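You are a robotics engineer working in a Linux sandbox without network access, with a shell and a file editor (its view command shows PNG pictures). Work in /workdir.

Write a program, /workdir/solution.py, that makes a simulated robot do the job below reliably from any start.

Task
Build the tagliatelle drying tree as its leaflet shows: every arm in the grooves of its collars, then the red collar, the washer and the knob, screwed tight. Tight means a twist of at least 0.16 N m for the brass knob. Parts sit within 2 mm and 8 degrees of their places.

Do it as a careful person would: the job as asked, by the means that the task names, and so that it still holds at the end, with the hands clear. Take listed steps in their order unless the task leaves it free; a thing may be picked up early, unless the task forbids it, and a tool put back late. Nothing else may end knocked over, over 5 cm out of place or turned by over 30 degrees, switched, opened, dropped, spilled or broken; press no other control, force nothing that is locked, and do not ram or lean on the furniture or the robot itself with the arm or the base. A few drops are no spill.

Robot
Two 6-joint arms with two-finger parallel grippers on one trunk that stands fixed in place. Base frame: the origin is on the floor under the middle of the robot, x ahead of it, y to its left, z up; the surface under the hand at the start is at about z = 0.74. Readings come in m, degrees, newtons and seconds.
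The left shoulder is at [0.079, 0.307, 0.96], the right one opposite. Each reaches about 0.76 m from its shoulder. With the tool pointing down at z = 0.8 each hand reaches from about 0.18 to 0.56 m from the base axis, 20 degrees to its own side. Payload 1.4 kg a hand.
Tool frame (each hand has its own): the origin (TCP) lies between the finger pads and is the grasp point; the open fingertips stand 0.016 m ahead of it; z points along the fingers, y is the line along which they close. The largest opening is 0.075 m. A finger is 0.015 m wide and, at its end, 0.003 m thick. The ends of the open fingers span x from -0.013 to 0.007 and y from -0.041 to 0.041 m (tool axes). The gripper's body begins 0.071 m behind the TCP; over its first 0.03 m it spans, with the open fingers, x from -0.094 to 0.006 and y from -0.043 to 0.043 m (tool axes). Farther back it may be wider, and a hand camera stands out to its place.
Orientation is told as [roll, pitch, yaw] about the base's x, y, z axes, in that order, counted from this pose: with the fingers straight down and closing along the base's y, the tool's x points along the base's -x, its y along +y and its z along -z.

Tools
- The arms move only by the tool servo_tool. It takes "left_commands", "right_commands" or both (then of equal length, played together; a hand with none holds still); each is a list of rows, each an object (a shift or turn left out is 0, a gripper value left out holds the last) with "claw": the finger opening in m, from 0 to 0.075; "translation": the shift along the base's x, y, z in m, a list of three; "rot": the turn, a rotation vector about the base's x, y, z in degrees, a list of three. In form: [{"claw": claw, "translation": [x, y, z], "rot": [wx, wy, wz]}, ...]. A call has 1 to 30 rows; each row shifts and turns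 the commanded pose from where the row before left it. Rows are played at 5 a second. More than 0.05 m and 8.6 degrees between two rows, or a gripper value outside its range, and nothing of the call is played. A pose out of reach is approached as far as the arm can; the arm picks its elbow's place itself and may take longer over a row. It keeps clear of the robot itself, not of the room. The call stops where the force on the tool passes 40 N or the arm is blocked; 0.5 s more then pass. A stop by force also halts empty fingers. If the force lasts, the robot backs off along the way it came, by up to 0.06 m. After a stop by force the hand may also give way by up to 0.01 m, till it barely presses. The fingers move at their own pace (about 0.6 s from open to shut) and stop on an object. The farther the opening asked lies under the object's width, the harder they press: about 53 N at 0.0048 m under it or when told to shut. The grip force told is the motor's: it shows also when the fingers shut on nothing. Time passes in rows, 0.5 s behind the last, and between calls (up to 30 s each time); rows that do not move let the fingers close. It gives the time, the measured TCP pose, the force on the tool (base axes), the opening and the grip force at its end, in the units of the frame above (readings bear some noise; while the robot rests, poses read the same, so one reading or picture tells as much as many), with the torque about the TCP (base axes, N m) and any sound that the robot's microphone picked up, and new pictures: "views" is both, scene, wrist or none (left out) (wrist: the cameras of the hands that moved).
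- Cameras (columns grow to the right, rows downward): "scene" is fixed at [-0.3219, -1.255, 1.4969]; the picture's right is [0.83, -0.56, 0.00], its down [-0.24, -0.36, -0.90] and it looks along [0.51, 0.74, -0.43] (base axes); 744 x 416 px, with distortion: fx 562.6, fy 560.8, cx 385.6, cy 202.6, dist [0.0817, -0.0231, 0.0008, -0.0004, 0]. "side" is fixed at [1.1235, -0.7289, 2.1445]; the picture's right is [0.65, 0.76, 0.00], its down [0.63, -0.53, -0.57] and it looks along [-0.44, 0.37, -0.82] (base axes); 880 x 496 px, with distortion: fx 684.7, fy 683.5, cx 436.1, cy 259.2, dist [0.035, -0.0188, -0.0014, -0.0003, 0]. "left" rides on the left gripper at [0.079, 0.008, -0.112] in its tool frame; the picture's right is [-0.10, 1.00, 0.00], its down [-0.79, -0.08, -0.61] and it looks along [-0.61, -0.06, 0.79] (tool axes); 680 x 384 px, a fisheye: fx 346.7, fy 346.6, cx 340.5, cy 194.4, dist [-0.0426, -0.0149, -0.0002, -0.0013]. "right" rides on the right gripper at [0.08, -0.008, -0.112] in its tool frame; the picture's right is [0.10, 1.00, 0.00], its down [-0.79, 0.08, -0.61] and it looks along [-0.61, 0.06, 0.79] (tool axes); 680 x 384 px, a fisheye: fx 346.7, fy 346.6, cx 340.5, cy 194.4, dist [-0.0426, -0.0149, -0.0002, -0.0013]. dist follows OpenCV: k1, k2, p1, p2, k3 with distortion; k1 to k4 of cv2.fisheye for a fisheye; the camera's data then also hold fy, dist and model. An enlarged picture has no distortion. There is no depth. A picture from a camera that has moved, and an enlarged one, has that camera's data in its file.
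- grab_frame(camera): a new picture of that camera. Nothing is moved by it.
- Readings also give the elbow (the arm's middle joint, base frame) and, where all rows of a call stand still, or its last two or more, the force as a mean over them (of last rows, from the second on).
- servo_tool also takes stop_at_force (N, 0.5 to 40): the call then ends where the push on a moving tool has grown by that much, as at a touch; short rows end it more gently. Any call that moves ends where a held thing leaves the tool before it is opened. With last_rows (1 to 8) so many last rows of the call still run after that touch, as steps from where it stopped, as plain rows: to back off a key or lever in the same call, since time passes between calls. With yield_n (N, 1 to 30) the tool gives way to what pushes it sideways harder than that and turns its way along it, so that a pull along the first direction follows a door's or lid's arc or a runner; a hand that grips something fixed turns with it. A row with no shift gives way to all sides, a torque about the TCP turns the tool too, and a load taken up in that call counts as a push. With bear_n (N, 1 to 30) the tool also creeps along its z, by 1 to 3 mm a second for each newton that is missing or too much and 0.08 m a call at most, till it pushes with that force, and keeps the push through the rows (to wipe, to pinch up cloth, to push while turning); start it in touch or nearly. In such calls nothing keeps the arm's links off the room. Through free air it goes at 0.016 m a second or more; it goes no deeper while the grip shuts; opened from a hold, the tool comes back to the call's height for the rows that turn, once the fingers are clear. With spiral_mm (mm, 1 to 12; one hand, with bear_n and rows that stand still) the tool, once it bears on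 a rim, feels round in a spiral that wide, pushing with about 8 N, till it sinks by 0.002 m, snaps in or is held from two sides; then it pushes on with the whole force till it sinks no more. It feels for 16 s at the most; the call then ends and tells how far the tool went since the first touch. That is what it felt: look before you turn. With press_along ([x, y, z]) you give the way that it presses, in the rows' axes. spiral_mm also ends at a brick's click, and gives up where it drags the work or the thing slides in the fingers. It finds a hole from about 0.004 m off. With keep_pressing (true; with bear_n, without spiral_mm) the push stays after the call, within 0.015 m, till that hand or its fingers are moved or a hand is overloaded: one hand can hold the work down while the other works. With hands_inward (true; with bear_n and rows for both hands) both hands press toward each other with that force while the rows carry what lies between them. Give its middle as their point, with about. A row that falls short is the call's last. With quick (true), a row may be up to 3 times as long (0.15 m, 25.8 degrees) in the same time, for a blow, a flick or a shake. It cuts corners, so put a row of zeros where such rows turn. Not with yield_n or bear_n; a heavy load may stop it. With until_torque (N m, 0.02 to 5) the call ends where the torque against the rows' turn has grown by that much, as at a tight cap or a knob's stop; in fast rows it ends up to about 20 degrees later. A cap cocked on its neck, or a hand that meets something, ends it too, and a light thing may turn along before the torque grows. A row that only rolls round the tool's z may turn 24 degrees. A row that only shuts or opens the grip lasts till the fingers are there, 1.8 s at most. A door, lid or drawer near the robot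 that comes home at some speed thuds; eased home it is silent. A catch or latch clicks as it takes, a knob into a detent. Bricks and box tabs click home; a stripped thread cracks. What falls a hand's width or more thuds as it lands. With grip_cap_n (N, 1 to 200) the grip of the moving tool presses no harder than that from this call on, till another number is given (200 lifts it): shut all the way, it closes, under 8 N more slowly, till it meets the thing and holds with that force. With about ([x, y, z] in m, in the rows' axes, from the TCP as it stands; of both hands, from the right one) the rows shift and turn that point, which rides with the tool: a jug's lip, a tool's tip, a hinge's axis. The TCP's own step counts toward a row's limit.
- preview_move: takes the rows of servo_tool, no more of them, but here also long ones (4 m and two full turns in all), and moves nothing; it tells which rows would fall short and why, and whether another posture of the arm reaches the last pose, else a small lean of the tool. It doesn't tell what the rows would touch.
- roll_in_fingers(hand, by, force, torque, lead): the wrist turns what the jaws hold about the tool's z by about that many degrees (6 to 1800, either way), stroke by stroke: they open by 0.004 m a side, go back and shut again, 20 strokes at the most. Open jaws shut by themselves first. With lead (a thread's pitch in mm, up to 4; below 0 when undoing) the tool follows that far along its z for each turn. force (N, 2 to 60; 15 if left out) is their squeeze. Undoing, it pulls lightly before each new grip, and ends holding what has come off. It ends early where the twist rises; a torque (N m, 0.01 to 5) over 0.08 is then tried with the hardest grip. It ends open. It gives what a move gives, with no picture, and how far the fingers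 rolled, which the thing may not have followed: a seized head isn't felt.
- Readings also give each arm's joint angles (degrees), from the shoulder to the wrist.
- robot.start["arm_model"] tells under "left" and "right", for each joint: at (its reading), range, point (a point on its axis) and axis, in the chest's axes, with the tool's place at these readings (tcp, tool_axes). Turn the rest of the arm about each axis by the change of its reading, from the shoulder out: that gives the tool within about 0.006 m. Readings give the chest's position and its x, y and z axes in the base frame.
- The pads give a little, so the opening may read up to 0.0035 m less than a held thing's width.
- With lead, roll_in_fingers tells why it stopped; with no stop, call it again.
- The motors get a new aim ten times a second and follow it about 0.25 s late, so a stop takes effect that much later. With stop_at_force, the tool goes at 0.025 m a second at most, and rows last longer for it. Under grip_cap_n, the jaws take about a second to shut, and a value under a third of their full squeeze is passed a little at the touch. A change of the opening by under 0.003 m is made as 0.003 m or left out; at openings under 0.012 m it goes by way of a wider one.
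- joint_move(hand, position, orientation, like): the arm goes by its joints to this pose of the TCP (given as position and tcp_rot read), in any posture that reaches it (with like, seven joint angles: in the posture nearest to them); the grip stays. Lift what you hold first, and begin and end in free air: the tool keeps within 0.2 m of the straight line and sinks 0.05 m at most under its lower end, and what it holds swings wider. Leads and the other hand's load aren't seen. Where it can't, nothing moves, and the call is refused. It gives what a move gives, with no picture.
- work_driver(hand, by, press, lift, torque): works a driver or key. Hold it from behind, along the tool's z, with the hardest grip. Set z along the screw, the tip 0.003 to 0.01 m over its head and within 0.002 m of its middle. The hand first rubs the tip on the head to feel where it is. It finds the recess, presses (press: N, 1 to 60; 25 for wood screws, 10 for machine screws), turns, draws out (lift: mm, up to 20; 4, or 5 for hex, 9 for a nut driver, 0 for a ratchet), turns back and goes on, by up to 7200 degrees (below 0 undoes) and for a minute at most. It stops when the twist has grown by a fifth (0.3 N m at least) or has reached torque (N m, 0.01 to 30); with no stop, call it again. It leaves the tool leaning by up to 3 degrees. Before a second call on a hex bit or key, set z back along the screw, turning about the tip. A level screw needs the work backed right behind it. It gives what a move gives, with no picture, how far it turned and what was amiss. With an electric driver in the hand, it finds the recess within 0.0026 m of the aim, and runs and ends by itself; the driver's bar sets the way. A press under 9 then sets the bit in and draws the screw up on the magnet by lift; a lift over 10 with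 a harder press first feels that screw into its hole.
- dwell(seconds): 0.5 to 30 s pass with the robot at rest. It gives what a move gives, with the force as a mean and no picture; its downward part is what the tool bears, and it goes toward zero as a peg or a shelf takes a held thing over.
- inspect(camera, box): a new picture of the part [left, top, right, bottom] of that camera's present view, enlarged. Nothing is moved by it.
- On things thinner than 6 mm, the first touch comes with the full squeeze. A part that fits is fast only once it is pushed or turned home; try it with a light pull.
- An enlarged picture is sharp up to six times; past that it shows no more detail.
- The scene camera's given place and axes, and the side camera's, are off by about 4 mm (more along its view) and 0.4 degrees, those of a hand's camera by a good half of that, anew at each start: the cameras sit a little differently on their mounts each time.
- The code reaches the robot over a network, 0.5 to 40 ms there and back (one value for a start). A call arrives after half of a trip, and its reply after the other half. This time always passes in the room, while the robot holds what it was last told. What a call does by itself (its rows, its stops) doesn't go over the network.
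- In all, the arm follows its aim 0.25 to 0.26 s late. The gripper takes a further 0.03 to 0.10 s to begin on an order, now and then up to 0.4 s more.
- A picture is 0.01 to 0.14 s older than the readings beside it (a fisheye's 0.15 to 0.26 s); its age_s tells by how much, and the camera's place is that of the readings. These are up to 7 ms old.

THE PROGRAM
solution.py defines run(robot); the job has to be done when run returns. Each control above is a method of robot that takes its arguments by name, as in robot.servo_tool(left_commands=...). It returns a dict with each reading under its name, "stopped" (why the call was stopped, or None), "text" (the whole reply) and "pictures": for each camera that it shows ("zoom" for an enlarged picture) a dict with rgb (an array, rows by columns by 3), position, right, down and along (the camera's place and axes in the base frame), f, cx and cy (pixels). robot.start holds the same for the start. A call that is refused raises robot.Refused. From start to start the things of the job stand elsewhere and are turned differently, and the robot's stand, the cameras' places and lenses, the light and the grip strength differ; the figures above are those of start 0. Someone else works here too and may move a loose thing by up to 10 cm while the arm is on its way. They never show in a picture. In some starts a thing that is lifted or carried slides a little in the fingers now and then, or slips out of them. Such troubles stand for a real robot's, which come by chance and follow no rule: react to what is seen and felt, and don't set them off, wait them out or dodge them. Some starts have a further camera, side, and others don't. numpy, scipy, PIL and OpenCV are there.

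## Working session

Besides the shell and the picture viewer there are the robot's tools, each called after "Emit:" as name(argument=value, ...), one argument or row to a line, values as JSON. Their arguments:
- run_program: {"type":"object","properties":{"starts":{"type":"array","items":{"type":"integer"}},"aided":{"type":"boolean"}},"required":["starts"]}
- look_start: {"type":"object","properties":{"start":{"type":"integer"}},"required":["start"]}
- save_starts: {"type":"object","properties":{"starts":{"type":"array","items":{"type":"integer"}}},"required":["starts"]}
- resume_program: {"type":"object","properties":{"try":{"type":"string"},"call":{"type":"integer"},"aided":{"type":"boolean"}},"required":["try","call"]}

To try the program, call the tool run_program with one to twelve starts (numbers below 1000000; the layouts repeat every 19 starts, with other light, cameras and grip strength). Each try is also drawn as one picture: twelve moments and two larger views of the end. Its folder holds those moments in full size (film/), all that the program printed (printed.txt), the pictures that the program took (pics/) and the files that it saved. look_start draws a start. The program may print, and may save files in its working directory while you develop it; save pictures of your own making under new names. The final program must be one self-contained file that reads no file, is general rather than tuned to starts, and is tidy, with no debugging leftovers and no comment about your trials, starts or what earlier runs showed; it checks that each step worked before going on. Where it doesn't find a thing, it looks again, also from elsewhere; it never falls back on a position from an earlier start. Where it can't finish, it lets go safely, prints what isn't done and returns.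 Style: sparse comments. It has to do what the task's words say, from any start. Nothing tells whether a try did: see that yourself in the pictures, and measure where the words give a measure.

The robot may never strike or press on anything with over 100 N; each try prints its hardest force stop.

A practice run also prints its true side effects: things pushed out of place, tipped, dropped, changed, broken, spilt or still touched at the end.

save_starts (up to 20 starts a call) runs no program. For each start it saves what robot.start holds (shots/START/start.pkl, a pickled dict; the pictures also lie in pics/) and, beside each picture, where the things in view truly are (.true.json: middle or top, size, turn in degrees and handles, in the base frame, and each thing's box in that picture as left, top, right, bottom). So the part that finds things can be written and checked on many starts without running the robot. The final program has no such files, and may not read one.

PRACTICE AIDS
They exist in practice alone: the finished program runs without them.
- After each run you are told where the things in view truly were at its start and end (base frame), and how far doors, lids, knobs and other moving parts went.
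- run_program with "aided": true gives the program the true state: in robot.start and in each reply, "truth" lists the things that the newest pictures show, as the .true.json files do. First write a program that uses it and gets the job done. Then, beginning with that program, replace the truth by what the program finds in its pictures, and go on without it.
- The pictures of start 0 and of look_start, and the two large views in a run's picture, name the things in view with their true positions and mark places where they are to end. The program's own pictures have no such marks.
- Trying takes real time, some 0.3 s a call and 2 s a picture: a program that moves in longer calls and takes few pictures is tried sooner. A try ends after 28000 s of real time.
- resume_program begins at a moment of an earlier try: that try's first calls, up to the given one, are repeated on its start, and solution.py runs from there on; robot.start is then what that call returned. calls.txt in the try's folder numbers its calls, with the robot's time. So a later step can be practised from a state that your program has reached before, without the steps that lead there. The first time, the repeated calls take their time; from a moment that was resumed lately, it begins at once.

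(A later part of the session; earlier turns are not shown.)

```bash
cd /workdir && cat src/40_find.py src/45_spot.py src/50_tree.py
```

```text
# ---------------------------------------------------------------- finding

def ramp(x, low, high):
    return np.clip((x - low) / (high - low), 0, 1).astype(np.float32)


def ring(radius, z, start=0.0, end=2 * np.pi, count=12):
    return np.c_[circle(radius, start, end, count), np.full(count, z)]


def table_grid(step):
    x, y = np.meshgrid(np.arange(0.2, 0.85, step), np.arange(-0.7, 0.7, step), indexing="ij")
    return np.dstack([x, y, np.full_like(x, TABLE)])


def coverage(view, image, grid, offsets):
    """For each grid point, the picture's mean value at the offsets from it."""
    total = np.zeros(grid.shape[:2], np.float32)
    for offset in offsets:
        at = view.pixels(grid + offset)
        total += view.sample(image, at) * view.inside(at)
    return total / len(offsets)


def spot_foot(view):
    """The best place for a white disc that carries a wooden post, and its score."""
    light, red, yellow = view.colours()
    white = ramp(light, 0.0, 0.25) * ramp(np.hypot(red, yellow), 0.25, 0.12)
    wood = ramp(red, 0.03, 0.12) * ramp(yellow, 0.12, 0.25)
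    grid = table_grid(5 * MM)
    top = np.vstack([ring(r * MM, 26 * MM) for r in (45, 60, 75)])
    post = np.outer(np.linspace(25, 110, 8), UP * MM)
    score = (coverage(view, white, grid, top) * coverage(view, wood, grid, post)
             * (1 - coverage(view, white, grid, ring(105 * MM, 0, np.pi / 2, 1.5 * np.pi))))
    best = np.unravel_index(score.argmax(), score.shape)
    return grid[best], score[best]


def jitter(view, place, shift=0.3, angle=0.06):
    """Covariance of a seen pose that comes from the unsteadiness of the camera's own pose."""
    L = lever(place - view.eye)
    return L @ spread(shift, angle, angle) @ L.T


def softened(info, cov):
    return info @ np.linalg.inv(np.eye(6) + cov @ info)


class Calibration:
    """Estimates an arm's errors together with the foot's place from sightings of the foot."""

    def __init__(self, hand, place):
        self.hand, self.sightings = hand, []
        self.middle = hand.chain.solve(pose(hand.shoulder * [0, 0.5, 0] + [0.42, 0, 0.88], tool_axes(0, 25 * DEG)))
        self.prior = np.r_[ERROR_MEAN, place[:2]]
        self.state = self.prior.copy()
        self.weight = np.diag(np.r_[ERROR_SPREAD, 0.1, 0.1] ** -2.0)
        self.cov = np.linalg.inv(self.weight)

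    @property
    def foot(self):
        return pose([*self.state[-2:], TABLE])

    def expected(self, view, state):
        camera = self.hand.chain.true(view.joints, state) @ self.hand.mount
        return view.camera @ inverse(camera) @ pose([*state[-2:], TABLE])

    def slopes(self, function):
        T = function(self.state)
        return T, np.transpose([gap(function(self.state + 1e-5 * e), T) / 1e-5 for e in np.eye(len(self.state))])

    def predict(self, view):
        T, J = self.slopes(lambda state: self.expected(view, state))
        cov = 2 * J @ self.cov @ J.T + jitter(view, T[:3, 3], 1.5, 0.25)
        cov[5], cov[:, 5], cov[5, 5] = 0, 0, 1e-8
        return T, cov

    def add(self, view, seen):
        far = length(seen.T[:3, 3] - view.eye) * 400 / view.focal
        ray = np.r_[unit(seen.T[:3, 3] - view.eye), 0, 0, 0]
        noise = jitter(view, seen.T[:3, 3]) + spread(0.2, 0.08, 1000) + np.outer(ray, ray) * (0.015 * far ** 2) ** 2
        self.sightings.append((view, seen.T, softened(seen.info, noise)))
        self.solve()
        while self.misfit().max() > 40 and len(self.sightings) > 2:
            del self.sightings[self.misfit().argmax()]
            self.solve()

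    def solve(self):
        chain = self.hand.chain
        terms = [(lambda state, view=view: self.expected(view, state), T, info) for view, T, info in self.sightings]
        terms.append((lambda state: chain.true(self.middle, state), chain.nominal(self.middle),
                      np.diag([(5 * MM) ** -2] * 3 + [0] * 3)))
        for _ in range(3):
            H, g = self.weight.copy(), self.weight @ (self.prior - self.state)
            for function, T, info in terms:
                guess, J = self.slopes(function)
                H += J.T @ info @ J
                g += J.T @ info @ gap(T, guess)
            self.cov = np.linalg.inv(H)
            self.state += self.cov @ g
        chain.error = self.state[:-2].copy()

    def misfit(self):
        misses = [(gap(T, self.expected(view, self.state)), info) for view, T, info in self.sightings]
        return np.array([miss @ info @ miss for miss, info in misses])


def find_foot(view):
    """The foot in a picture whose camera may be some degrees off, or None."""
    place, score = spot_foot(view)
    if score < 0.3:
        return None
    ray = np.r_[place + UP * 0.03 - view.eye, 0, 0, 0]
    seen = fit_widely(view, PLAIN_FOOT, pose(place), spread(5, 3.5, 0.01) + np.outer(ray, ray) * 0.07 ** 2)
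    return seen if seen.support > 0.5 else None
class Thing:
    def __init__(self, kind, T, merit):
        self.kind, self.T, self.merit = kind, T, merit

    @property
    def place(self):
        return self.T[:3, 3]

    def covers(self, place, margin=0.0):
        local = apply(inverse(self.T), [*place[:2], self.place[2] + self.kind.height / 2])
        return all(np.abs(local[:2]) < np.array([self.kind.long, self.kind.width]) / 2 + margin)


class Layout:
    """A wide picture laid flat on the table, in which the loose things are looked for."""

    def __init__(self, view, others):
        self.view, self.others, self.step = view, others, 2.5 * MM
        colours = np.dstack(view.colours())
        table = colours[(colours[..., 1] < -0.06) & (colours[..., 0] > -1)]
        self.tints = colours - (np.median(table, 0) if len(table) > 3000 else np.float32([-0.4, -0.16, 0.14]))
        self.grid = table_grid(self.step) + UP * 15 * MM
        coarse = self.grid[::4, ::4]
        known = view.clear(coarse.reshape(-1, 3), others).reshape(coarse.shape[:2]).astype(np.uint8)
        self.known = cv2.resize(cv2.erode(known, np.ones((2, 2))), self.grid.shape[1::-1]) > 0

    def match(self, kind):
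        tint = self.view.sample(self.tints, self.view.pixels(self.grid))
        return ramp(np.min([length(tint - np.clip(tint, *np.transpose(box))) for box in kind.tints], 0), 0.06, 0)

    def patches(self, kind):
        """How well a patch of the kind's colour and outline stands out at each place, and at which turn."""
        match, round_part = self.match(kind), kind.long == kind.width
        within, outside = np.where(self.known, match, np.float32(0.45)), match * self.known
        span = int((np.hypot(kind.long, kind.width) / 2 + 0.02) / self.step)
        cells = np.moveaxis(np.mgrid[-span:span + 1, -span:span + 1], 0, -1) * self.step
        corner = kind.width / 2 if round_part else 6 * MM
        yaws, scores = np.arange(0, 1 if round_part else 180, 4) * DEG, []
        mean = lambda image, mask: cv2.filter2D(image, -1, (mask / mask.sum()).astype(np.float32), borderType=cv2.BORDER_CONSTANT)
        for yaw in yaws:
            beyond = np.abs(cells @ turn(UP * yaw)[:2, :2]) - [kind.long / 2 - corner, kind.width / 2 - corner]
            depth = length(np.maximum(beyond, 0)) - corner
            rim = (depth > 7 * MM) & (depth < 15 * MM)
            scores.append(mean(within, depth < -2 * MM) * (1 - mean(outside, rim)))
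        return np.max(scores, 0) * self.known, yaws[np.argmax(scores, 0)]

    def rings(self, kind):
        """The same for a flat ring that may be as white as the tray; it is told by its edges."""
        step = self.step / 2
        light = self.view.sample(self.tints[..., 0], self.view.pixels(table_grid(step) + UP * 15 * MM))
        dx, dy = np.gradient(cv2.GaussianBlur(light, (0, 0), 0.7))
        span = int(kind.width / step)
        x, y = np.mgrid[-span:span + 1, -span:span + 1] * step
        band = np.exp(-0.5 * ((np.hypot(x, y) - kind.width / 2) / MM) ** 2)
        band = band / band.sum() / (x * x + y * y + 1e-12)
        steep = dx * dx + dy * dy + 0.02 ** 2
        score = sum(cv2.filter2D(image / steep, -1, (band * kernel).astype(np.float32))
                    for image, kernel in ((dx * dx - dy * dy, x * x - y * y), (2 * dx * dy, 2 * x * y)))
        score = cv2.dilate(score, np.ones((2, 2)))[::2, ::2] * cv2.blur(self.match(kind), (7, 7)) * self.known
        return 1.5 * score, np.zeros_like(score)

    def find(self, kind, floor):
        """The things of a kind that the picture shows. floor gives the height of what lies under a place."""
        view, found = self.view, []
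        score, yaws = self.rings(kind) if kind is WASHER else self.patches(kind)
        tops = np.argwhere((score >= cv2.dilate(score, np.ones((13, 13)))) & (score > 0.5))
        for cell in sorted(map(tuple, tops), key=lambda cell: -score[cell])[:2 * STEPS.count(kind) + 1]:
            place = self.grid[cell]
            if any(thing.covers(place, 8 * MM) for thing in found):
                continue
            ray = (place - view.eye) / (view.eye - place)[2]
            levels = floor(place) * (kind is not TRAY) + np.array({ARM: [0, 17], WASHER: [0, 9]}.get(kind, [0])) * MM
            guess = upright(place - UP * kind.height / 2, yaws[cell])
            guess = shifted(guess, ray * (guess[2, 3] - TABLE - levels.mean()))
            cov = spread(4, 5 if kind is KNOB else 0.7, 2.5, 1)
            cov[:3, :3] += np.outer(ray, ray) * (3 * MM + np.ptp(levels) / 2) ** 2
            seen = fit_widely(view, kind.shape, guess, cov, self.others, good=0.6, tries=3)
            if kind in (COLLAR, RED) and seen.support > 0.45:
                seen = fit_any_yaw(view, kind.shape, seen.T, spread(1.5, 0.7, 3), self.others)
            if seen.support > 0.55:
                drop = min(seen.T[2, 3] - TABLE - levels, key=lambda drop: abs(drop + 2 * MM))
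                T = shifted(seen.T, ray * drop * (abs(drop) < 10 * MM))
                found.append(Thing(kind, T, seen.support * min(score[cell], 0.9)))
        return found
# ---------------------------------------------------------------- the tree

class Tree:
    """The foot and the parts seated on it; newest is the pose of one on the rod that is not yet checked."""

    def __init__(self, place):
        self.place, self.yaw, self.yaws, self.newest = place, 0.0, [], None
        TREE.append(self)  # dev

    @property
    def level(self):
        return len(self.yaws)

    @property
    def tip(self):
        return self.place + UP * ROD_TIP

    @staticmethod
    def height(level):
        return FIRST_SEAT + sum(kind.rise for kind in STEPS[:level])

    @property
    def seat(self):
        return self.place + UP * self.height(self.level)

    def parts(self, foot=None):
        foot = pose(self.place) if foot is None else foot
        return [(kind, foot @ upright(UP * self.height(level), yaw))
                for level, (kind, yaw) in enumerate(zip(STEPS, self.yaws))]

    def wanted(self):
        """The turn at which the next part drops into its groove, leaning toward the leaflet's angle."""
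        if not self.yaws:
            return self.yaw
        groove = self.yaws[-1] + TWIST * (STEPS[self.level] is ARM)
        return groove + np.clip(wrap(self.yaw + TWIST * (self.level // 2) - groove), -1.2 * DEG, 1.2 * DEG)

    def shapes(self, foot=None):
        foot = pose(self.place) if foot is None else foot
        return [(PLAIN_FOOT, foot)] + [(kind.shape, T) for kind, T in self.parts(foot)]

    def cloud(self):
        clouds = [FOOT_CLOUD + self.place] + [apply(T, kind.cloud) for kind, T in self.parts()]
        if self.newest is not None:
            clouds.append(apply(self.newest, STEPS[self.level].cloud))
        return np.vstack(clouds)

    def accept(self):
        self.yaws.append(yaw_of(self.newest))
        self.newest = None

    def sight(self, view, others=(), shift=1.5):
        """Fits the trunk; the arms only count as things in the way."""
        trunk = Shape().join(PLAIN_FOOT, np.eye(4))
        for kind, T in self.parts(np.eye(4)):
            if kind is not ARM:
                trunk.join(kind.shape, T)
        arms = [(ARM.shape, T) for kind, T in self.parts() if kind is ARM]
        cov = jitter(view, self.place, shift, 0.15) + spread(shift / 2, 0.02, 0.01, 0.2)
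        cov[5], cov[:, 5], cov[5, 5] = 0, 0, 1e-8
        return fit(view, trunk, pose(self.place), cov, [*arms, *others])
```

```bash
cd /workdir && cat src/60_job.py src/62_pick.py
```

```text
# ---------------------------------------------------------------- the job

# Where a hand looks the table over from: place (y to its own side), heading and lean.
LOOKOUTS = [((0.36, 0.35, 1.0), 0, 27), ((0.36, 0.36, 1.0), 0, 3), ((0.42, 0.46, 0.97), 10, 25),
            ((0.36, 0.22, 1.03), -25, 30), ((0.34, 0.2, 1.02), -25, 3), ((0.5, 0.3, 1.05), -30, 40)]


def around(place, radius, low, high):
    return place + np.vstack([ring(radius, low), ring(radius, high)])


def grip_pose(kind, place, heading, lean, back=0.0, up=0.0):
    return pose(apply(upright(place, heading), kind.grip + [-back, 0, up]), tool_axes(heading, lean))


def tipping(T):
    """The tilt of a part as a motion about its origin; a slight one is taken for none."""
    axes = turn(np.cross(UP, T[:3, 2]) * (tilt_of(T) > 5 * DEG))
    return pose(T[:3, 3], axes) @ pose(-T[:3, 3])


class Job:
    def __init__(self, robot):
        self.hands = self.left, self.right = Hand(robot, "left"), Hand(robot, "right")
        self.tree = None
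        self.things = []
        self.failed = []
        self.home = None
        self.unsure = False

    def other(self, hand):
        return self.left if hand is self.right else self.right

    def obstacles(self, without=None):
        return np.vstack([self.tree.cloud()] + [apply(t.T, t.kind.cloud) for t in self.things if t is not without])

    def floor(self, place):
        """The height over the table of what lies under a place."""
        if length((place - self.tree.place)[:2]) < FOOT_RADIUS:
            return 26 * MM
        return 5 * MM * any(thing.kind is TRAY and thing.covers(place, -4 * MM) for thing in self.things)

    def go_to_lookout(self, hand, lookout):
        place, heading, lean = lookout
        side = np.sign(hand.shoulder[1])
        target = hand.standpoint(np.multiply(place, [1, side, 1]), side * heading * DEG, lean * DEG, self.obstacles())
        if target is not None and length(gap(target, hand.tool)) > 0.04:
            hand.travel(target, self.obstacles(), None if hand.load else 0.075)

    def park(self, hand):
        self.go_to_lookout(hand, LOOKOUTS[0])
        hand.regain_aim()

    def survey(self, hand):
        """Renews what is known of the loose things in the hand's view. Returns those seen."""
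        view, others = hand.look(), self.tree.shapes()
        layout, seen = Layout(view, others), []
        for kind in [TRAY, *dict.fromkeys(STEPS[self.tree.level:])]:
            found = [thing for thing in layout.find(kind, self.floor)
                     if min(length((thing.place - h.shoulder)[:2]) for h in self.hands) < 0.71]
            gone = lambda old: (view.clear(apply(old.T, kind.cloud[::7]), others).mean() > 0.8
                                or any(thing.covers(old.place) for thing in found))
            self.things = [old for old in self.things if old.kind is not kind or not gone(old)] + found
            seen += found
        snap('survey', view, [(t.kind.shape, t.T) for t in seen])  # dev
        say('survey', ' '.join(f'{t.kind.name[0]}{t.merit:.2f}' for t in seen))  # dev
        return seen

    # ------------------------------------------------------------ getting ready

    def calibrate(self, hand):
        side = np.sign(hand.shoulder[1])
        fingers = []

        def look():
            view = hand.look()
            (shape, tool), view.blockers = view.blockers[0], []
            seen = fit(view, shape, tool, spread(3, 0.25, 0.25))
            if seen.support > 0.45:
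                fingers.append(gap(inverse(seen.T) @ view.camera, mount))
                hand.mount = nudged(mount, np.median(fingers, 0))
            view.camera, view.blockers = tool @ hand.mount, [(shape, tool)]
            return view

        mount = hand.mount
        for heading, lean in ((30, 27), (10, 35), (50, 20), (30, 45)):
            hand.move(pose([0.3, side * 0.17, 1.0], tool_axes(-side * heading * DEG, lean * DEG)), rest=3, claw=0.075)
            view = look()
            seen = find_foot(view)
            if seen:
                break
        else:
            raise Setback("the foot of the tree was not found")
        calibration = Calibration(hand, seen.T[:3, 3])
        calibration.add(view, seen)
        views = [view]
        for swing, back, height, lean in ((0, 150, 190, 20), (35, 110, 160, 35), (-35, 110, 160, 35), (0, 180, 110, 25),
                                          (-30, 70, 240, 35), (0, 50, 290, 40), (30, 70, 240, 35), (0, 80, 160, 50)):
            place = calibration.foot[:3, 3]
            heading = hand.radial(place) + swing * DEG
            target = hand.standpoint(place + (UP * height - flat(heading) * back) * MM, heading, lean * DEG, FOOT_CLOUD + place)
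            if target is None:
                continue
            hand.travel(target, FOOT_CLOUD + place)
            view = look()
            seen = fit_widely(view, PLAIN_FOOT, *calibration.predict(view))
            seen = seen if seen.support > 0.55 else find_foot(view)
            if seen:
                snap('cal', view, [(PLAIN_FOOT, seen.T)])  # dev
                calibration.add(view, seen)
                views.append(view)
        if len(calibration.sightings) < 5:
            raise Setback(f"the {hand.side} arm could not be calibrated on the foot")
        say('calibrated', hand.side, calibration.foot[:2, 3] * 1e3, calibration.misfit(), '\n   fingers', np.std(fingers, 0)[:3] * 1e3, np.median(fingers, 0)[:3] * 1e3, 'wrist', np.degrees(hand.chain.error[8:11]), 'tool', hand.chain.error[17:20] * 1e3)  # dev
        for view in views:
            view.move_to(hand.chain.true(view.joints), hand.mount)
        return calibration.foot[:3, 3], views

    def better_place(self, views):
        """A free place for the foot at which both hands reach the rod's tip with room to turn."""
        grid, here = table_grid(5 * MM), self.tree.place
        free = length(grid - here) < FOOT_RADIUS + 8 * MM
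        for view in views:
            _, red, _ = view.colours()
            at = view.pixels(grid)
            free |= (view.sample(red, at) < -0.09) & view.inside(at)
        free = cv2.medianBlur(free.astype(np.uint8), 5)
        room = cv2.distanceTransform(free, cv2.DIST_L2, 5) * 5 * MM
        cell = lambda points: tuple(np.moveaxis(np.rint((points - grid[0, 0]) / (5 * MM)).astype(int)[..., :2], -1, 0))
        passable = np.all([room[cell(here + (grid - here) * t)] > FOOT_RADIUS + 6 * MM * t for t in (0.3, 0.6, 1)], 0)
        beyond = sum(np.maximum(length((grid - hand.shoulder)[..., :2]) - reach, 0)
                     for hand, reach in ((self.right, 0.525), (self.left, 0.57)))
        cost = length(grid - here) + 5 * beyond + 2 * np.maximum(0.115 - room, 0)
        cost[~passable] = np.inf
        cost[cell(here)] = 5 * beyond[cell(here)] - 0.06
        cv2.imwrite('dbg/room.png', np.dstack([free * 255, passable * 255, room * 1500]).clip(0, 255).astype(np.uint8))  # dev
        return grid[np.unravel_index(cost.argmin(), cost.shape)]

    def slide_foot(self, goal):
        hand, tree = self.right, self.tree
        radial = hand.radial(tree.place)
        heading = radial + np.clip(wrap(bearing(tree.place - goal) - radial), -20 * DEG, 20 * DEG)
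        offset = UP * 50 * MM - flat(heading) * 6 * MM
        grip = pose(tree.place + offset, tool_axes(heading, 56 * DEG))
        hand.travel(backed_off(grip, 50 * MM, 25 * MM), self.obstacles(), 0.075)
        self.find_tree(hand)
        grip = pose(tree.place + offset, grip[:3, :3])
        hand.move(backed_off(grip, 0, 8 * MM), grip, speed=0.05, rest=2)
        hand.fingers(0, 200)
        end, aim, way = shifted(grip, goal - tree.place), grip, unit(goal - tree.place)
        for _ in range(10):
            miss = (end - hand.tool)[:3, 3] * [1, 1, 0]
            if miss @ way < 8 * MM or hand.opening < 0.02:
                break
            poses = [shifted(aim, miss * min(1, 0.035 / length(miss)) * share) for share in np.linspace(0, 1, 7)[1:]]
            hand.follow(hand.path(poses), rest=1, free=False)
            aim = poses[-1]
            say('drag', mmdeg(gap(hand.tool, end)), hand.force, hand.opening)  # dev
        hand.relax()
        tree.place = tree.place + (hand.tool - grip)[:3, 3] * [1, 1, 0]
        hand.fingers(0.075)
        hand.move(backed_off(hand.tool, 0, 10 * MM), backed_off(hand.tool, 70 * MM, 50 * MM), speed=0.08, rest=2)
        self.find_tree(hand, 6)

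    def find_tree(self, hand, shift=2):
        view = hand.look()
        seen = self.tree.sight(view, shift=shift)
        snap('tree', view, [(PLAIN_FOOT, seen.T)])  # dev
        say(f'tree {seen.support:.2f}', (seen.T[:3, 3] - self.tree.place) * 1e3, truth('foot'))  # dev
        if seen.support < 0.5:
            raise Setback("the tree is not where it was")
        self.tree.place = np.r_[seen.T[:2, 3], TABLE]

    def find_groove(self, hand):
        tree, yaws = self.tree, []
        for swing in (-25, 25, 0, -45, 45):
            heading = hand.radial(tree.place) + swing * DEG
            target = hand.standpoint(tree.seat + UP * 70 * MM - flat(heading) * 45 * MM, heading, 40 * DEG, tree.cloud())
            if target is None:
                continue
            hand.travel(target, self.obstacles())
            view = hand.look(around(tree.seat, 32 * MM, -25 * MM, 12 * MM))
            seen = fit_any_yaw(view, FOOT, tree.sight(view).T, jitter(view, tree.place, 0.5, 0.05) + spread(0.1, 0.02, 3))
            snap('groove', view, [(FOOT, seen.T)])  # dev
            say(f'groove {seen.support:.2f}', wrap(yaw_of(seen.T)) / DEG, truth('foot'))  # dev
            yaw = yaw_of(seen.T)
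            close = [wrap(other - yaw) for other in yaws if abs(wrap(other - yaw)) < 2 * DEG]
            if close:
                tree.yaw = yaw + np.mean(close + [0])
                return
            yaws.append(yaw)
        raise Setback("the groove of the foot could not be made out")

    def get_ready(self):
        left, right = self.left, self.right
        left.move(pose([0.3, 0.4, 0.99], tool_axes(0, 10 * DEG)))
        place, views = self.calibrate(right)
        self.tree = Tree(place)
        self.park(right)
        self.survey(right)
        goal = self.better_place(views)
        say('foot to', goal, 'from', place)  # dev
        if length(goal - place) > 10 * MM:
            self.slide_foot(goal)
            self.park(right)
        place, _ = self.calibrate(left)
        left.chain.error[:3] += self.tree.place - place
        self.find_groove(left)

    # ------------------------------------------------------------ picking

    def best_thing(self, kind, things):
        def cost(thing):
            failures = sum(length(place - thing.place) < 20 * MM for place, _ in self.failed)
            return length(thing.place - self.tree.place) + 0.25 * failures + 4 * max(0.58 - thing.merit, 0)

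        return min((thing for thing in things if thing.kind is kind), key=cost, default=None)

    def search(self, kind):
        """A loose part of the kind, from memory or from one lookout after another."""
        first = self.left if kind is ARM else self.right
        for hand, lookout in product((first, self.other(first)), LOOKOUTS):
            thing = self.best_thing(kind, self.things)
            if thing and thing.merit > 0.5:
                return thing
            self.park(self.other(hand))
            self.go_to_lookout(hand, lookout)
            self.survey(hand)
        return self.best_thing(kind, self.things)

    def fetch(self, kind):
        """Finds a part of the kind and picks it up. Returns the hand that holds it."""
        for _ in range(6):
            old = self.search(kind)
            if old is None:
                break
            hand = self.left if old.place[1] > (-0.12 if kind is ARM else 0.1) else self.right
            self.park(self.other(hand))
            views = (hand.standpoint(old.place + UP * height, hand.radial(old.place), lean * DEG, self.obstacles())
                     for height, lean in ((0.16 if kind is ARM else 0.12, 20), (0.17, 10), (0.17, 35)))
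            target = next((T for T in views if T is not None), None)
            if target is not None:
                hand.travel(target, self.obstacles(), 0.075)
            self.things.remove(old)
            thing = self.best_thing(kind, [t for t in self.survey(hand) if length(t.place - old.place) < 0.04])
            if thing:
                self.pick(hand, thing)
                return hand
        raise Setback(f"no {kind.name} was found")

    def plan_grasp(self, hand, thing):
        """The tool pose and opening that leave most room and least turning on the rod."""
        tree, kind, place, obstacles = self.tree, thing.kind, thing.place, self.obstacles(thing)
        radial, ahead, tip = hand.radial(place), hand.radial(tree.place), tipping(thing.T)
        headings = radial + np.arange(-90, 91, 10) * DEG
        changes = [(0, 0, 0.022), (0, 0, 0.012), (5 * MM, 0, 0.012), (5 * MM, 4 * MM, 0.01), (0, 7 * MM, 0.01)]
        if kind is ARM:
            along = radial + wrap(yaw_of(thing.T) - radial)
            headings, changes = [along, along - np.pi * np.sign(along - radial)], [(0, 0, 0.018), (0, 0, 0.01)]
        if kind is WASHER:
            changes = changes[:2]
        options = []
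        for heading, lean, (rank, change) in product(headings, (42, 46, 50, 36, 30), enumerate(changes)):
            cost = abs(lean - 42) / 10 + rank / 2 + abs(heading - radial) / 2
            cost += sum(abs(wrap(heading - tried)) < 15 * DEG for at, tried in self.failed if length(at - place) < 20 * MM)
            if kind in (COLLAR, RED):
                across = wrap(heading - yaw_of(thing.T))
                cost += 4 * max(abs(wrap(tree.wanted() + across - ahead)) - 25 * DEG, 0)
                cost += 3 * (tree.level < 4 and abs(across) < 22 * DEG)
            options.append((cost, heading, lean * DEG, *change))
        best = (np.inf, None, None)
        for cost, heading, lean, back, up, spare in sorted(options):
            if cost >= best[0]:
                break
            lowest = place[2] + kind.grip[2] - (15 * np.cos(lean) + 6 * np.sin(lean)) * MM
            up = max(up, TABLE + self.floor(place) - 1.5 * MM - lowest)
            tool = tip @ grip_pose(kind, place, heading, lean, back, up)
            on_top = grip_pose(kind, tree.tip + UP * 20 * MM, ahead, lean, back, up)
            if not all(map(hand.reaches, (tool, backed_off(tool), on_top))):
                continue
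            q, opening = hand.chain.solve(tool), kind.width + spare
            room = min(hand.clearance(backed_off(tool, 0, rise), obstacles, opening, q) for rise in (0, 0.015, 0.03))
            cost += 600 * max(4 * MM - room, 0) + 1200 * max(1 * MM - room, 0)
            if cost < best[0]:
                best = (cost, tool, opening)
                note = (cost, (heading - radial) / DEG, lean / DEG, back * 1e3, up * 1e3, opening * 1e3, room * 1e3)  # dev
        if best[1] is None:
            self.failed.append((place, radial))
            raise Setback(f"the {kind.name} at {place.round(3)} is out of reach")
        say('grasp', np.array(note))  # dev
        return best[1:]

    def look_closely(self, hand, thing):
        kind = thing.kind
        view = hand.look(apply(thing.T, kind.cloud * 1.5))
        cov = spread(3, 6 if kind is KNOB else 1, 3, 3)
        seen = fit_widely(view, kind.shape, thing.T, cov, good=0.6, tries=4)
        if kind in (COLLAR, RED):
            turned = fit_any_yaw(view, kind.shape, seen.T, spread(1, 1, 3))
            seen = turned if turned.support > seen.support + 0.01 else seen
        snap('close', view, [(kind.shape, seen.T)])  # dev
        say(f'close {seen.support:.2f}', mmdeg(gap(seen.T, thing.T)))  # dev
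        if seen.support < 0.45:
            self.things.remove(thing)
            raise Setback(f"the {kind.name} is not where it was")
        return seen.T

    def pick(self, hand, thing):
        kind = thing.kind
        for _ in range(3):
            tool, opening = self.plan_grasp(hand, thing)
            hand.travel(backed_off(tool), self.obstacles(), opening)
            old, T = thing.T, self.look_closely(hand, thing)
            thing.T = pose(old[:3, 3], T[:3, :3])
            twist = wrap(yaw_of(T) - yaw_of(old)) * (kind not in (WASHER, KNOB))
            if abs(twist) < 10 * DEG and length(gap(tipping(thing.T), tipping(old))[3:]) < 5 * DEG:
                break
        tool = upright(T[:3, 3], twist * (kind is ARM)) @ shifted(tool, -old[:3, 3])
        self.failed.append((thing.place, heading_of(tool)))
        hand.move(backed_off(tool, 0, 18 * MM), tool, speed=0.04, rest=2)
        hand.settle(tool, 1.5 * MM, 1.5 * DEG, 2)
        hand.fingers(0, kind.squeeze)
        say('gripped', hand.opening, mmdeg(gap(hand.tool, tool)))  # dev
        if abs(hand.opening - kind.width) > 4 * MM:
            hand.fingers(opening)
            raise Setback(f"the {kind.name} was not gripped")
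        held = inverse(hand.tool) @ T
        held[1, 3] = 0
        hand.load, self.home = (kind, held), T
        self.things.remove(thing)
        hand.move(backed_off(tool, 0, 25 * MM), speed=0.06, rest=2)
        self.feel_load(hand, self.look_at_load(hand), 1.5)

    def look_at_load(self, hand, *points):
        kind, held = hand.load
        return hand.look(np.vstack([apply(hand.tool @ held, kind.cloud * 1.25), *points]))

    def feel_load(self, hand, view, loose=1.0):
        """Measures how the held part sits in the fingers; it may have slid."""
        kind, held = hand.load
        tool = hand.tool
        T, frame = tool @ held, np.kron(np.eye(2), turn(UP * heading_of(tool)))
        L = lever(T[:3, 3] - tool[:3, 3]) @ frame
        sigma = np.r_[np.array([1.5, 0.5, 1.5]) * MM, np.array([1, 2, 0.7 if kind is ARM else 2]) * DEG] * loose
        cov = L @ np.diag(sigma ** 2) @ L.T
        seen = fit_widely(view, kind.shape, T, cov, good=0.6, tries=4)
        if seen.support < 0.55:
            seen = max(seen, fit_widely(view, kind.shape, T, 12 * cov, good=0.6), key=lambda f: f.support)
        say(f'load {seen.support:.2f}', mmdeg(frame.T @ gap(seen.T, T)), f'tilt {tilt_of(seen.T) / DEG:.1f} open {hand.opening:.4f}')  # dev
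        if seen.support < 0.35 or abs(hand.opening - kind.width) > 4 * MM:
            snap('lost', view, [(kind.shape, seen.T)])  # dev
            raise Setback(f"the {kind.name} is not in the fingers as it should be")
        hand.load = (kind, inverse(tool) @ seen.T)
        return seen.T

    def put_back(self, hand):
        """Sets the held part down where it was taken from."""
        tool = shifted(self.home, UP * MM) @ inverse(hand.load[1])
        hand.travel(backed_off(tool, 0, 30 * MM), self.obstacles())
        hand.move(tool, speed=0.04, rest=2)
        self.things.append(Thing(hand.load[0], self.home, 0.6))
        self.let_go(hand, 0, 35 * MM)

    def let_go(self, hand, back=20 * MM, up=20 * MM):
        kind, hand.load = hand.load[0], None
        hand.relax()
        hand.fingers(kind.width + 0.02)
        self.withdraw(hand, back, up)

    def withdraw(self, hand, back, up):
        poses = (backed_off(hand.tool, back + more, up * share) for share in (1, 0.5, 0) for more in (0, 0.015))
        target = next(filter(hand.reaches, poses), None)
        if target is not None:
            hand.move(target, speed=0.08, rest=2)
```

```bash
cd /workdir && cat src/64_stack.py src/68_end.py w/dev.py w/x3.py w/mk.sh w/calls.py; ls w runs | head -120
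```

```text
    # ------------------------------------------------------------ stacking

    def holding(self, hand, place, yaw):
        return upright(place, yaw) @ inverse(hand.load[1])

    def nearest_yaw(self, hand, place, wanted, swing=np.pi):
        """The turn of the held part nearest to the wanted one that the hand can give it at a place."""
        middle = yaw_of(hand.tool @ hand.load[1]) - heading_of(hand.tool) + hand.radial(place)
        for away in np.linspace(np.clip(wrap(wanted - middle), -swing, swing), 0, 19):
            if hand.reaches(self.holding(hand, place, middle + away)):
                return middle + away
        raise Setback(f"the {hand.side} hand cannot reach the rod")

    def sight_tip(self, hand):
        """Where the rod's tip and the held part's hole are, from one picture."""
        view = self.look_at_load(hand, around(self.tree.tip, 30 * MM, -0.17, 0))
        part = (hand.load[0].shape, self.feel_load(hand, view))
        trunk = self.tree.sight(view, [part])
        snap('tip', view, [part, (PLAIN_FOOT, trunk.T)])  # dev
        say(f'rod {trunk.support:.2f}', (apply(trunk.T, UP * ROD_TIP) - self.tree.tip) * 1e3, 'hole', (part[1][:3, 3] - apply(trunk.T, UP * ROD_TIP)) * 1e3)  # dev
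        if trunk.support < 0.35:
            raise Setback("the tree is not where it was")
        return apply(trunk.T, UP * ROD_TIP), part[1][:3, 3]

    def line_up(self, hand, yaw, aside):
        """Brings the held part's hole over the rod's tip. Returns the shoulder's turn down to the tip."""
        tip, kind = self.tree.tip, hand.load[0]
        q = hand.path([self.holding(hand, tip + aside - UP * 2 * MM, yaw)])[0]
        hand.follow(np.linspace(hand.joints, q - [0, 2.0 * DEG, 0, 0, 0, 0], 7)[1:], rest=3)
        for _ in range(5):
            tip, _ = self.sight_tip(hand)
            step = hand.offset(hand.load[1][:3, 3], tip + aside)
            off = np.abs(step) * [0, 0, 0, 1, 1, 0] > (0.25 if kind in (COLLAR, RED) else 0.16) * DEG
            if not off.any():
                break
            hand.nudge(step, off)
        return step[1]

    def thread(self, hand):
        """Lowers the held part onto the rod by the shoulder alone, which keeps its line."""
        tree = self.tree
        self.park(self.other(hand))
        yaw = self.nearest_yaw(hand, tree.tip + UP * 20 * MM, tree.wanted(), 20 * DEG)
        hand.travel(self.holding(hand, tree.tip + UP * 20 * MM, yaw), self.obstacles())
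        for aside in (0, 0, 1.3, -1.3, 2.6, -2.6):
            angle = self.line_up(hand, yaw, flat(heading_of(hand.tool)) * aside * MM) + 0.9 * DEG
            for more in (angle, 0.7 * DEG):
                hand.lower_shoulder(more)
                tip, hole = self.sight_tip(hand)
                if hole[2] < tip[2] - 3 * MM and length((hole - tip)[:2]) < 3.5 * MM:
                    tree.newest = hand.tool @ hand.load[1]
                    return
            hand.lower_shoulder(-2.4 * DEG)
        raise Setback(f"the {hand.load[0].name} did not go onto the rod")

    def glide(self, hand, *stations, speed=0.05):
        """Takes the held part along and round the rod, through pairs of height and yaw."""
        T = hand.tool @ hand.load[1]
        now, poses = np.array([T[2, 3], stations[0][1] - wrap(stations[0][1] - yaw_of(T), 2 * np.pi)]), []
        for station in np.array(stations):
            count = int(length((station - now) * [1, 0.1]) / (0.2 * speed)) + 1
            poses += [self.holding(hand, [*self.tree.place[:2], z], yaw) for z, yaw in np.linspace(now, station, count + 1)[1:]]
            now = station
        hand.follow(hand.path(poses), rest=2, free=False)
        self.tree.newest = upright(self.tree.seat, yaw_of(hand.tool @ hand.load[1]))
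        say('glide', mmdeg(gap(hand.tool @ hand.load[1], poses[-1] @ hand.load[1])), hand.force)  # dev

    def least_lean(self):
        """The lean at which the rod misses the gripper's body while a collar is held at its seat."""
        above = ROD_TIP - self.tree.height(self.tree.level) - COLLAR.grip[2]
        return min(np.arccos(min(63 * MM / above, 1)), 57 * DEG) if above > 0 else 0

    def lean_back(self, hand, angle):
        """Pivots the fingers on a collar that the rod holds upright."""
        kind, start, T = hand.load[0], hand.tool, hand.tool @ hand.load[1]
        middle = pose(apply(T, [0, 0, 14 * MM]))
        pivoted = lambda angle: middle @ pose(axes=turn(-start[:3, 1] * angle)) @ inverse(middle) @ start
        path = hand.path(map(pivoted, [*np.linspace(0, angle + 3 * DEG, 8)[1:], angle + 3 * DEG, angle]))
        hand.fingers(0, 5)
        hand.follow(path, rest=2, free=False)
        hand.fingers(0, kind.squeeze)
        hand.load = (kind, inverse(hand.tool) @ T)
        self.feel_load(hand, self.look_at_load(hand), 1.5)

    def lower(self, hand):
        """Turns the held part toward its groove, rocks it into the groove if it gets there, and lets go."""
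        tree, kind = self.tree, hand.load[0]
        seat, wanted = tree.seat, tree.wanted()
        for _ in range(2):
            short = self.least_lean() - np.arccos(-hand.load[1][2, 2])
            if kind is COLLAR and short > DEG:
                self.glide(hand, (tree.tip[2] - 70 * MM, yaw_of(hand.tool @ hand.load[1])))
                self.lean_back(hand, short + 2.5 * DEG)
        now = yaw_of(hand.tool @ hand.load[1])
        if kind is WASHER:
            self.glide(hand, (seat[2] + 5 * MM, now), speed=0.025)
            return self.let_go(hand)
        pause = seat + UP * 9 * MM
        yaw = self.nearest_yaw(hand, pause, wanted)
        self.glide(hand, (pause[2], yaw - wrap(yaw - now, 2 * np.pi)), (pause[2], yaw))
        view = self.look_at_load(hand, around(seat, 40 * MM, -60 * MM, 0))
        trunk = tree.sight(view, [(kind.shape, self.feel_load(hand, view))])
        bottom = seat[2] + np.clip(apply(trunk.T, seat - tree.place)[2] - seat[2], -3 * MM, 3 * MM)
        say('bottom', (bottom - seat[2]) * 1e3, f'{trunk.support:.2f} short {wrap(yaw - wanted) / DEG:.1f}')  # dev
        if abs(wrap(yaw - wanted)) < 2 * DEG:
            turns = [yaw + angle * DEG for angle in (0, 3, -3, 1.5, 0)]
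            turns = [a for a in turns if hand.reaches(self.holding(hand, seat, a))] or [yaw]
            self.glide(hand, *[(bottom - 3.5 * MM, a) for a in turns], speed=0.02)
        else:
            self.glide(hand, (bottom + GROOVE_DEPTH - 1.5 * MM, yaw), speed=0.02)
        self.let_go(hand)

    def take_on_rod(self):
        """Grips the newest part again with the hand that can turn it farthest toward its groove."""
        tree, options = self.tree, []
        kind, place, twist = STEPS[tree.level], tree.newest[:3, 3], wrap(tree.wanted() - yaw_of(tree.newest))
        leans = [max(lean * DEG, self.least_lean() * (kind is COLLAR)) for lean in (45, 55, 62)]
        for hand, lean in product(self.hands, leans):
            radial = hand.radial(place)
            heading = radial + (wrap(yaw_of(tree.newest) - radial) if kind is ARM else np.clip(-twist / 2, -0.6, 0.6))
            tools = [grip_pose(kind, place + UP * 9 * MM, heading + angle, lean) for angle in np.linspace(0, twist, 10)]
            roomy = lambda T: hand.clearance(shifted(T, -UP * 9 * MM), self.obstacles_below(), kind.width + 0.02) > 3 * MM
            good = np.cumprod([hand.reaches(T) and roomy(T) for T in tools]).sum()
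            if good and hand.reaches(backed_off(tools[0], 25 * MM, 10 * MM)):
                left_over = abs(twist) * (10 - good) / 9
                options.append((left_over + 0.01 * (abs(wrap(heading + twist - radial)) + 2 * lean), heading, lean, hand))
        if not options:
            raise Setback(f"the {kind.name} cannot be reached on the rod")
        _, heading, lean, hand = min(options, key=lambda option: option[0])
        say('regrip', hand.side, heading / DEG, lean / DEG, twist / DEG, _ / DEG)  # dev
        self.park(self.other(hand))
        self.grip_on_rod(hand, kind, heading, lean)
        return hand

    def obstacles_below(self):
        cloud = self.tree.cloud()
        return cloud[cloud[:, 2] < self.tree.seat[2] - 2 * MM]

    def grip_on_rod(self, hand, kind, heading, lean):
        tree, T = self.tree, self.tree.newest
        tool = grip_pose(kind, T[:3, 3], heading, lean)
        hand.travel(backed_off(tool, 25 * MM, 19 * MM), self.obstacles(), kind.width + 0.02)
        view = hand.look(around(T[:3, 3], 60 * MM, -60 * MM, 35 * MM))
        shift = apply(tree.sight(view, [(kind.shape, T)]).T, T[:3, 3] - tree.place) - T[:3, 3]
        hand.move(backed_off(shifted(tool, shift), 0, 8 * MM), shifted(tool, shift), speed=0.04, rest=2)
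        hand.fingers(0, kind.squeeze)
        say('regripped', shift * 1e3, hand.opening, mmdeg(gap(hand.tool, shifted(tool, shift))))  # dev
        hand.load = (kind, inverse(hand.tool) @ shifted(T, shift))
        if abs(hand.opening - kind.width) > 4 * MM:
            raise Setback(f"the {kind.name} was not gripped on the rod")

    def watch_top(self, hand):
        """A picture of the tree's top from the side of its highest arm."""
        tree = self.tree
        poses = [T for kind, T in [*tree.parts(), (STEPS[tree.level], tree.newest)] if kind is ARM and T is not None]
        radial = hand.radial(tree.place)
        hidden = lambda heading: max(40 * DEG - abs(wrap(heading - yaw_of(poses[-1]))), 0) if poses else 0
        headings = radial + np.arange(-45, 46, 15) * DEG
        for heading in sorted(headings, key=lambda heading: hidden(heading) + 0.2 * abs(heading - heading_of(hand.tool))):
            target = hand.standpoint(tree.seat + (UP * 50 - flat(heading) * 45) * MM, heading, 45 * DEG, tree.cloud())
            if target is not None:
                hand.travel(target, self.obstacles(), 0.075)
                break
        return hand.look(around(tree.seat, 0.09 if STEPS[tree.level] is ARM else 0.06, -0.07, 0.04))

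    def check_top(self, hand):
        """Looks for the next part on the rod and notes its pose. Returns whether it sits in its place."""
        tree, kind = self.tree, STEPS[self.tree.level]
        view = self.watch_top(hand)
        guess = upright(tree.seat, tree.wanted()) if tree.newest is None else tree.newest
        trunk = tree.sight(view, [(kind.shape, guess)])
        if trunk.support < 0.4:
            raise Setback("the tree is not where it was")
        guess = trunk.T @ upright(UP * (tree.height(tree.level) + 1.5 * MM), yaw_of(guess))
        others, cov = tree.shapes(trunk.T), spread(0.5, 0.7, 2.5, 2)
        seen = fit_widely(view, kind.shape, guess, cov, others, good=0.6, tries=4)
        if kind is not WASHER:
            turned = fit_any_yaw(view, kind.shape, guess, cov, others, (0.7 if kind is ARM else 2.5) * DEG)
            seen = turned if turned.support > seen.support + 0.02 else seen
        above = (inverse(trunk.T) @ seen.T)[2, 3] - tree.height(tree.level)
        off = wrap(yaw_of(seen.T) - tree.wanted()) * (kind is not WASHER)
        snap('top', view, [(kind.shape, seen.T), (PLAIN_FOOT, trunk.T)])  # dev
        say(f'top {seen.support:.2f} trunk {trunk.support:.2f} above {above * 1e3:.2f} yaw {wrap(yaw_of(seen.T)) / DEG:.1f} off {off / DEG:.1f}', mmdeg(gap(seen.T, guess)), true_top(tree))  # dev
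        tree.newest = upright(tree.seat + UP * max(above, 0), yaw_of(seen.T)) if seen.support > 0.5 else None
        return tree.newest is not None and above < 1.5 * MM and abs(off) < 4.5 * DEG

    def add_part(self):
        tree, kind = self.tree, STEPS[self.tree.level]
        if tree.newest is None:
            hand = next((hand for hand in self.hands if hand.load), None) or self.fetch(kind)
            checkpoint(self, f'picked{tree.level}')  # dev
            self.thread(hand)
        else:
            hand = self.take_on_rod()
        self.lower(hand)
        if self.check_top(hand):
            tree.accept()
            self.failed = []

    # ------------------------------------------------------------ when a step fails

    def recover(self):
        """Frees the hands and finds out anew what is on the rod."""
        tree = self.tree
        for hand in self.hands:
            hand.play([STILL])
            lost = hand.load and abs(hand.opening - hand.load[0].width) > 4 * MM
            if hand.load and (lost or tree.newest is not None):
                self.let_go(hand)
                self.unsure = True
            elif hand.tool[2, 3] < TABLE + 0.06:
                self.withdraw(hand, 0, 40 * MM)
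        for hand in self.hands:
            self.park(hand)
        if self.unsure:
            if self.check_top(next(hand for hand in self.hands[::-1] if not hand.load)):
                tree.accept()
            self.unsure = False

    def build(self):
        tries = 0
        while self.tree.level < 13:
            level = self.tree.level
            try:
                self.add_part()
            except Setback as setback:
                say('SETBACK', setback)  # dev
                self.recover()
            tries = 0 if self.tree.level > level else tries + 1
            checkpoint(self, f'done{self.tree.level}')  # dev
            if tries > 8:
                raise Setback(f"the {STEPS[level].name} could not be put in its place")
import pickle,time,os,traceback
np.set_printoptions(precision=2,suppress=True,linewidth=200)
class Spy:
    def __init__(s,robot): s.r=robot;s.start=robot.start;s.Refused=robot.Refused;s.n=0;s.last=robot.start;s.truth=robot.start.get('truth');s.log=[]
    def __getattr__(s,name):
        f=getattr(s.r,name)
        def g(**k):
            r=f(**k);s.n+=1
            if 'left_position' in r: s.last=r
            if r.get('truth'): s.truth=r['truth']
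            s.log.append((s.n,name,k,{a:b for a,b in r.items() if a not in('pictures',)}))
            if r.get('stopped'): say('  [stop',r['stopped'],']')
            for line in r['text'].split('\n'):
                if 'sound' in line or 'hear' in line or 'micro' in line: say('  [',line,']')
            return r
        return g
def draw(view,items,crop=None,size=680,others=()):
    im=view.rgb[:,:,::-1].copy(); pts=[]
    for shape,T in items: pts.append(view.contour(shape,T,others,500)[0])
    for p,col in zip(pts,[(255,255,0),(0,255,255),(255,0,255),(0,255,0)]*9):
        for x in p: cv2.circle(im,(int(x[0]*16),int(x[1]*16)),11,col,-1,cv2.LINE_AA,4)
    return im
SPY=[None];TREE=[]
def snap(name,view,items,others=()):
    os.makedirs('dbg',exist_ok=True);cv2.imwrite(f'dbg/{SPY[0].n:04d}_{name}.jpg',draw(view,items,others=others))
    os.makedirs('views',exist_ok=True);pickle.dump(dict(jpg=cv2.imencode('.jpg',view.rgb,[cv2.IMWRITE_JPEG_QUALITY,97,cv2.IMWRITE_JPEG_SAMPLING_FACTOR,cv2.IMWRITE_JPEG_SAMPLING_FACTOR_444])[1],focal=view.focal,centre=view.centre,camera=view.camera,tool=view.blockers[0][1],opening=view.opening,poses=[T for _,T in items],truth=SPY[0].truth,tree=TREE and dict(TREE[-1].__dict__)),open(f'views/{SPY[0].n:04d}_{name}.pkl','wb'))
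def say(*a):
    with open('log.txt','a') as f: print(SPY[0].n,f"{SPY[0].last['time_s']:.0f}s",*a,file=f)
def mmdeg(g): return np.r_[g[:3]*1e3,np.degrees(g[3:])].round(2)
def truth(name=None):
    return [(t['name'].split()[0],t['centre'],t['foot_top_z'][0],t['yaw'],t['tilt']) for t in SPY[0].truth or [] if name is None or name in t['name']]
def checkpoint(job,name):
    def strip(h):
        x={k:v for k,v in h.__dict__.items() if k not in('chain','lens','robot')};x['chain']=h.chain.__dict__;x['lens']={k:v for k,v in h.lens.items() if k!='rgb'}
        x['load']=h.load and (h.load[0].name,h.load[1]);return x
    d=dict(job.__dict__);d['left'],d['right']=strip(job.left),strip(job.right);d['tree']=job.tree.__dict__;del d['hands']
    d['things']=[(t.kind.name,t.T,t.merit) for t in job.things]
    pickle.dump((SPY[0].n,d),open(f'cp_{SPY[0].n}.pkl','wb'));say('checkpoint',name)
def restore(robot,path):
    n,d=pickle.load(open(path,'rb'));SPY[0].n=n;K={k.name:k for k in STEPS+[TRAY]}
    job=Job.__new__(Job);job.__dict__.update(d)
    for s in('left','right'):
        h=Hand.__new__(Hand);h.__dict__.update(d[s]);h.chain=Chain.__new__(Chain);h.chain.__dict__.update(d[s]['chain']);h.robot=robot
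        h.load=h.load and (K[h.load[0]],h.load[1]);setattr(job,s,h)
    job.hands=job.left,job.right
    job.tree=Tree.__new__(Tree);job.tree.__dict__.update(d['tree']);TREE.append(job.tree)
    job.things=[Thing(K[k],T,m) for k,T,m in d['things']]
    return job
def true_top(tree):
    t=[t for t in truth() if t[2]>.8 and t[0]!='marble'];f=truth('marble')
    if not t or not f: return ''
    t=max(t,key=lambda t:t[2]);return f"| TRUE {t[0]} above {(t[2]-tree.seat[2])*1e3:.0f} off ideal {wrap((t[3]-15*(t[0]=='grooved')-f[0][3]-30*(tree.level//2))*DEG)/DEG:.0f} tilt {t[4]}"
def run(robot):
    robot=SPY[0]=Spy(robot)
    try:
        job=Job(robot);job.get_ready();checkpoint(job,'ready')
        job.build()
        hand=job.fetch(KNOB);checkpoint(job,'knob')
    except Exception: say(traceback.format_exc());print(traceback.format_exc()[-600:])
    finally: pickle.dump(robot.log,open('log.pkl','wb'))
#!/bin/bash
cd /workdir; : > solution.py
for f in src/[0-8]*.py w/dev.py "$@"; do cat $f >> solution.py; printf '\n\n' >> solution.py; done
python3 -m py_compile solution.py
import pickle,sys,numpy as np
np.set_printoptions(precision=3,suppress=True,linewidth=200)
L=pickle.load(open(f'/workdir/runs/{sys.argv[1]}/log.pkl','rb'))
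for n,name,k,r in L:
    if int(sys.argv[2])<=n<=int(sys.argv[3]):
        if name=='inspect': print(n,'look',k['camera']);continue
        s=[x for x in('left','right') if x+'_commands' in k][0] if name=='servo_tool' else k.get('hand','right')
        print(n,s[0],len(k.get(s+'_commands',[])),np.array(r[s+'_position']),np.array(r[s+'_tcp_rot']).round(),np.array(r[s+'_force']).round(),r[s+'_opening'],np.array(r[s+'_joint angles']).round().astype(int)[[0,1,3,4,5,6]],(r['stopped'] or '')[:60])
runs:
002_start5
003_start17
004_start17
005_start17
005_start5
005_start8
006_start17
007_start5
007_start6
008_start17
008_start24
008_start36
008_start43
008_start55
008_start62
009_start5
010_start5
011_start5
012_start5
013_start5
014_start5
015_start5
016_start5
017_start0
017_start1
017_start10
017_start11
017_start12
017_start2
017_start3
017_start4
017_start6
017_start7
017_start8
017_start9
018_start21
018_start31
018_start38
018_start51

w:
a1.py
a2.py
ba.py
ba2.py
base.py
calls.py
col.py
dev.py
ds.py
e1.py
e2.py
e3.py
e4.py
e5.py
gaps.py
geo0.py
geo1.py
geo2.py
geo3.py
geo4.py
geo5.py
geofit.py
jl.py
kfit.py
kfit2.py
kin.py
kp.py
lib.py
m1.png
m2.png
mk.sh
mont.py
sfm.py
t1.py
t2.py
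t3.py
tr.py
x1.py
x2.py
x3.py
x4.py
x5.py
xc.py
```

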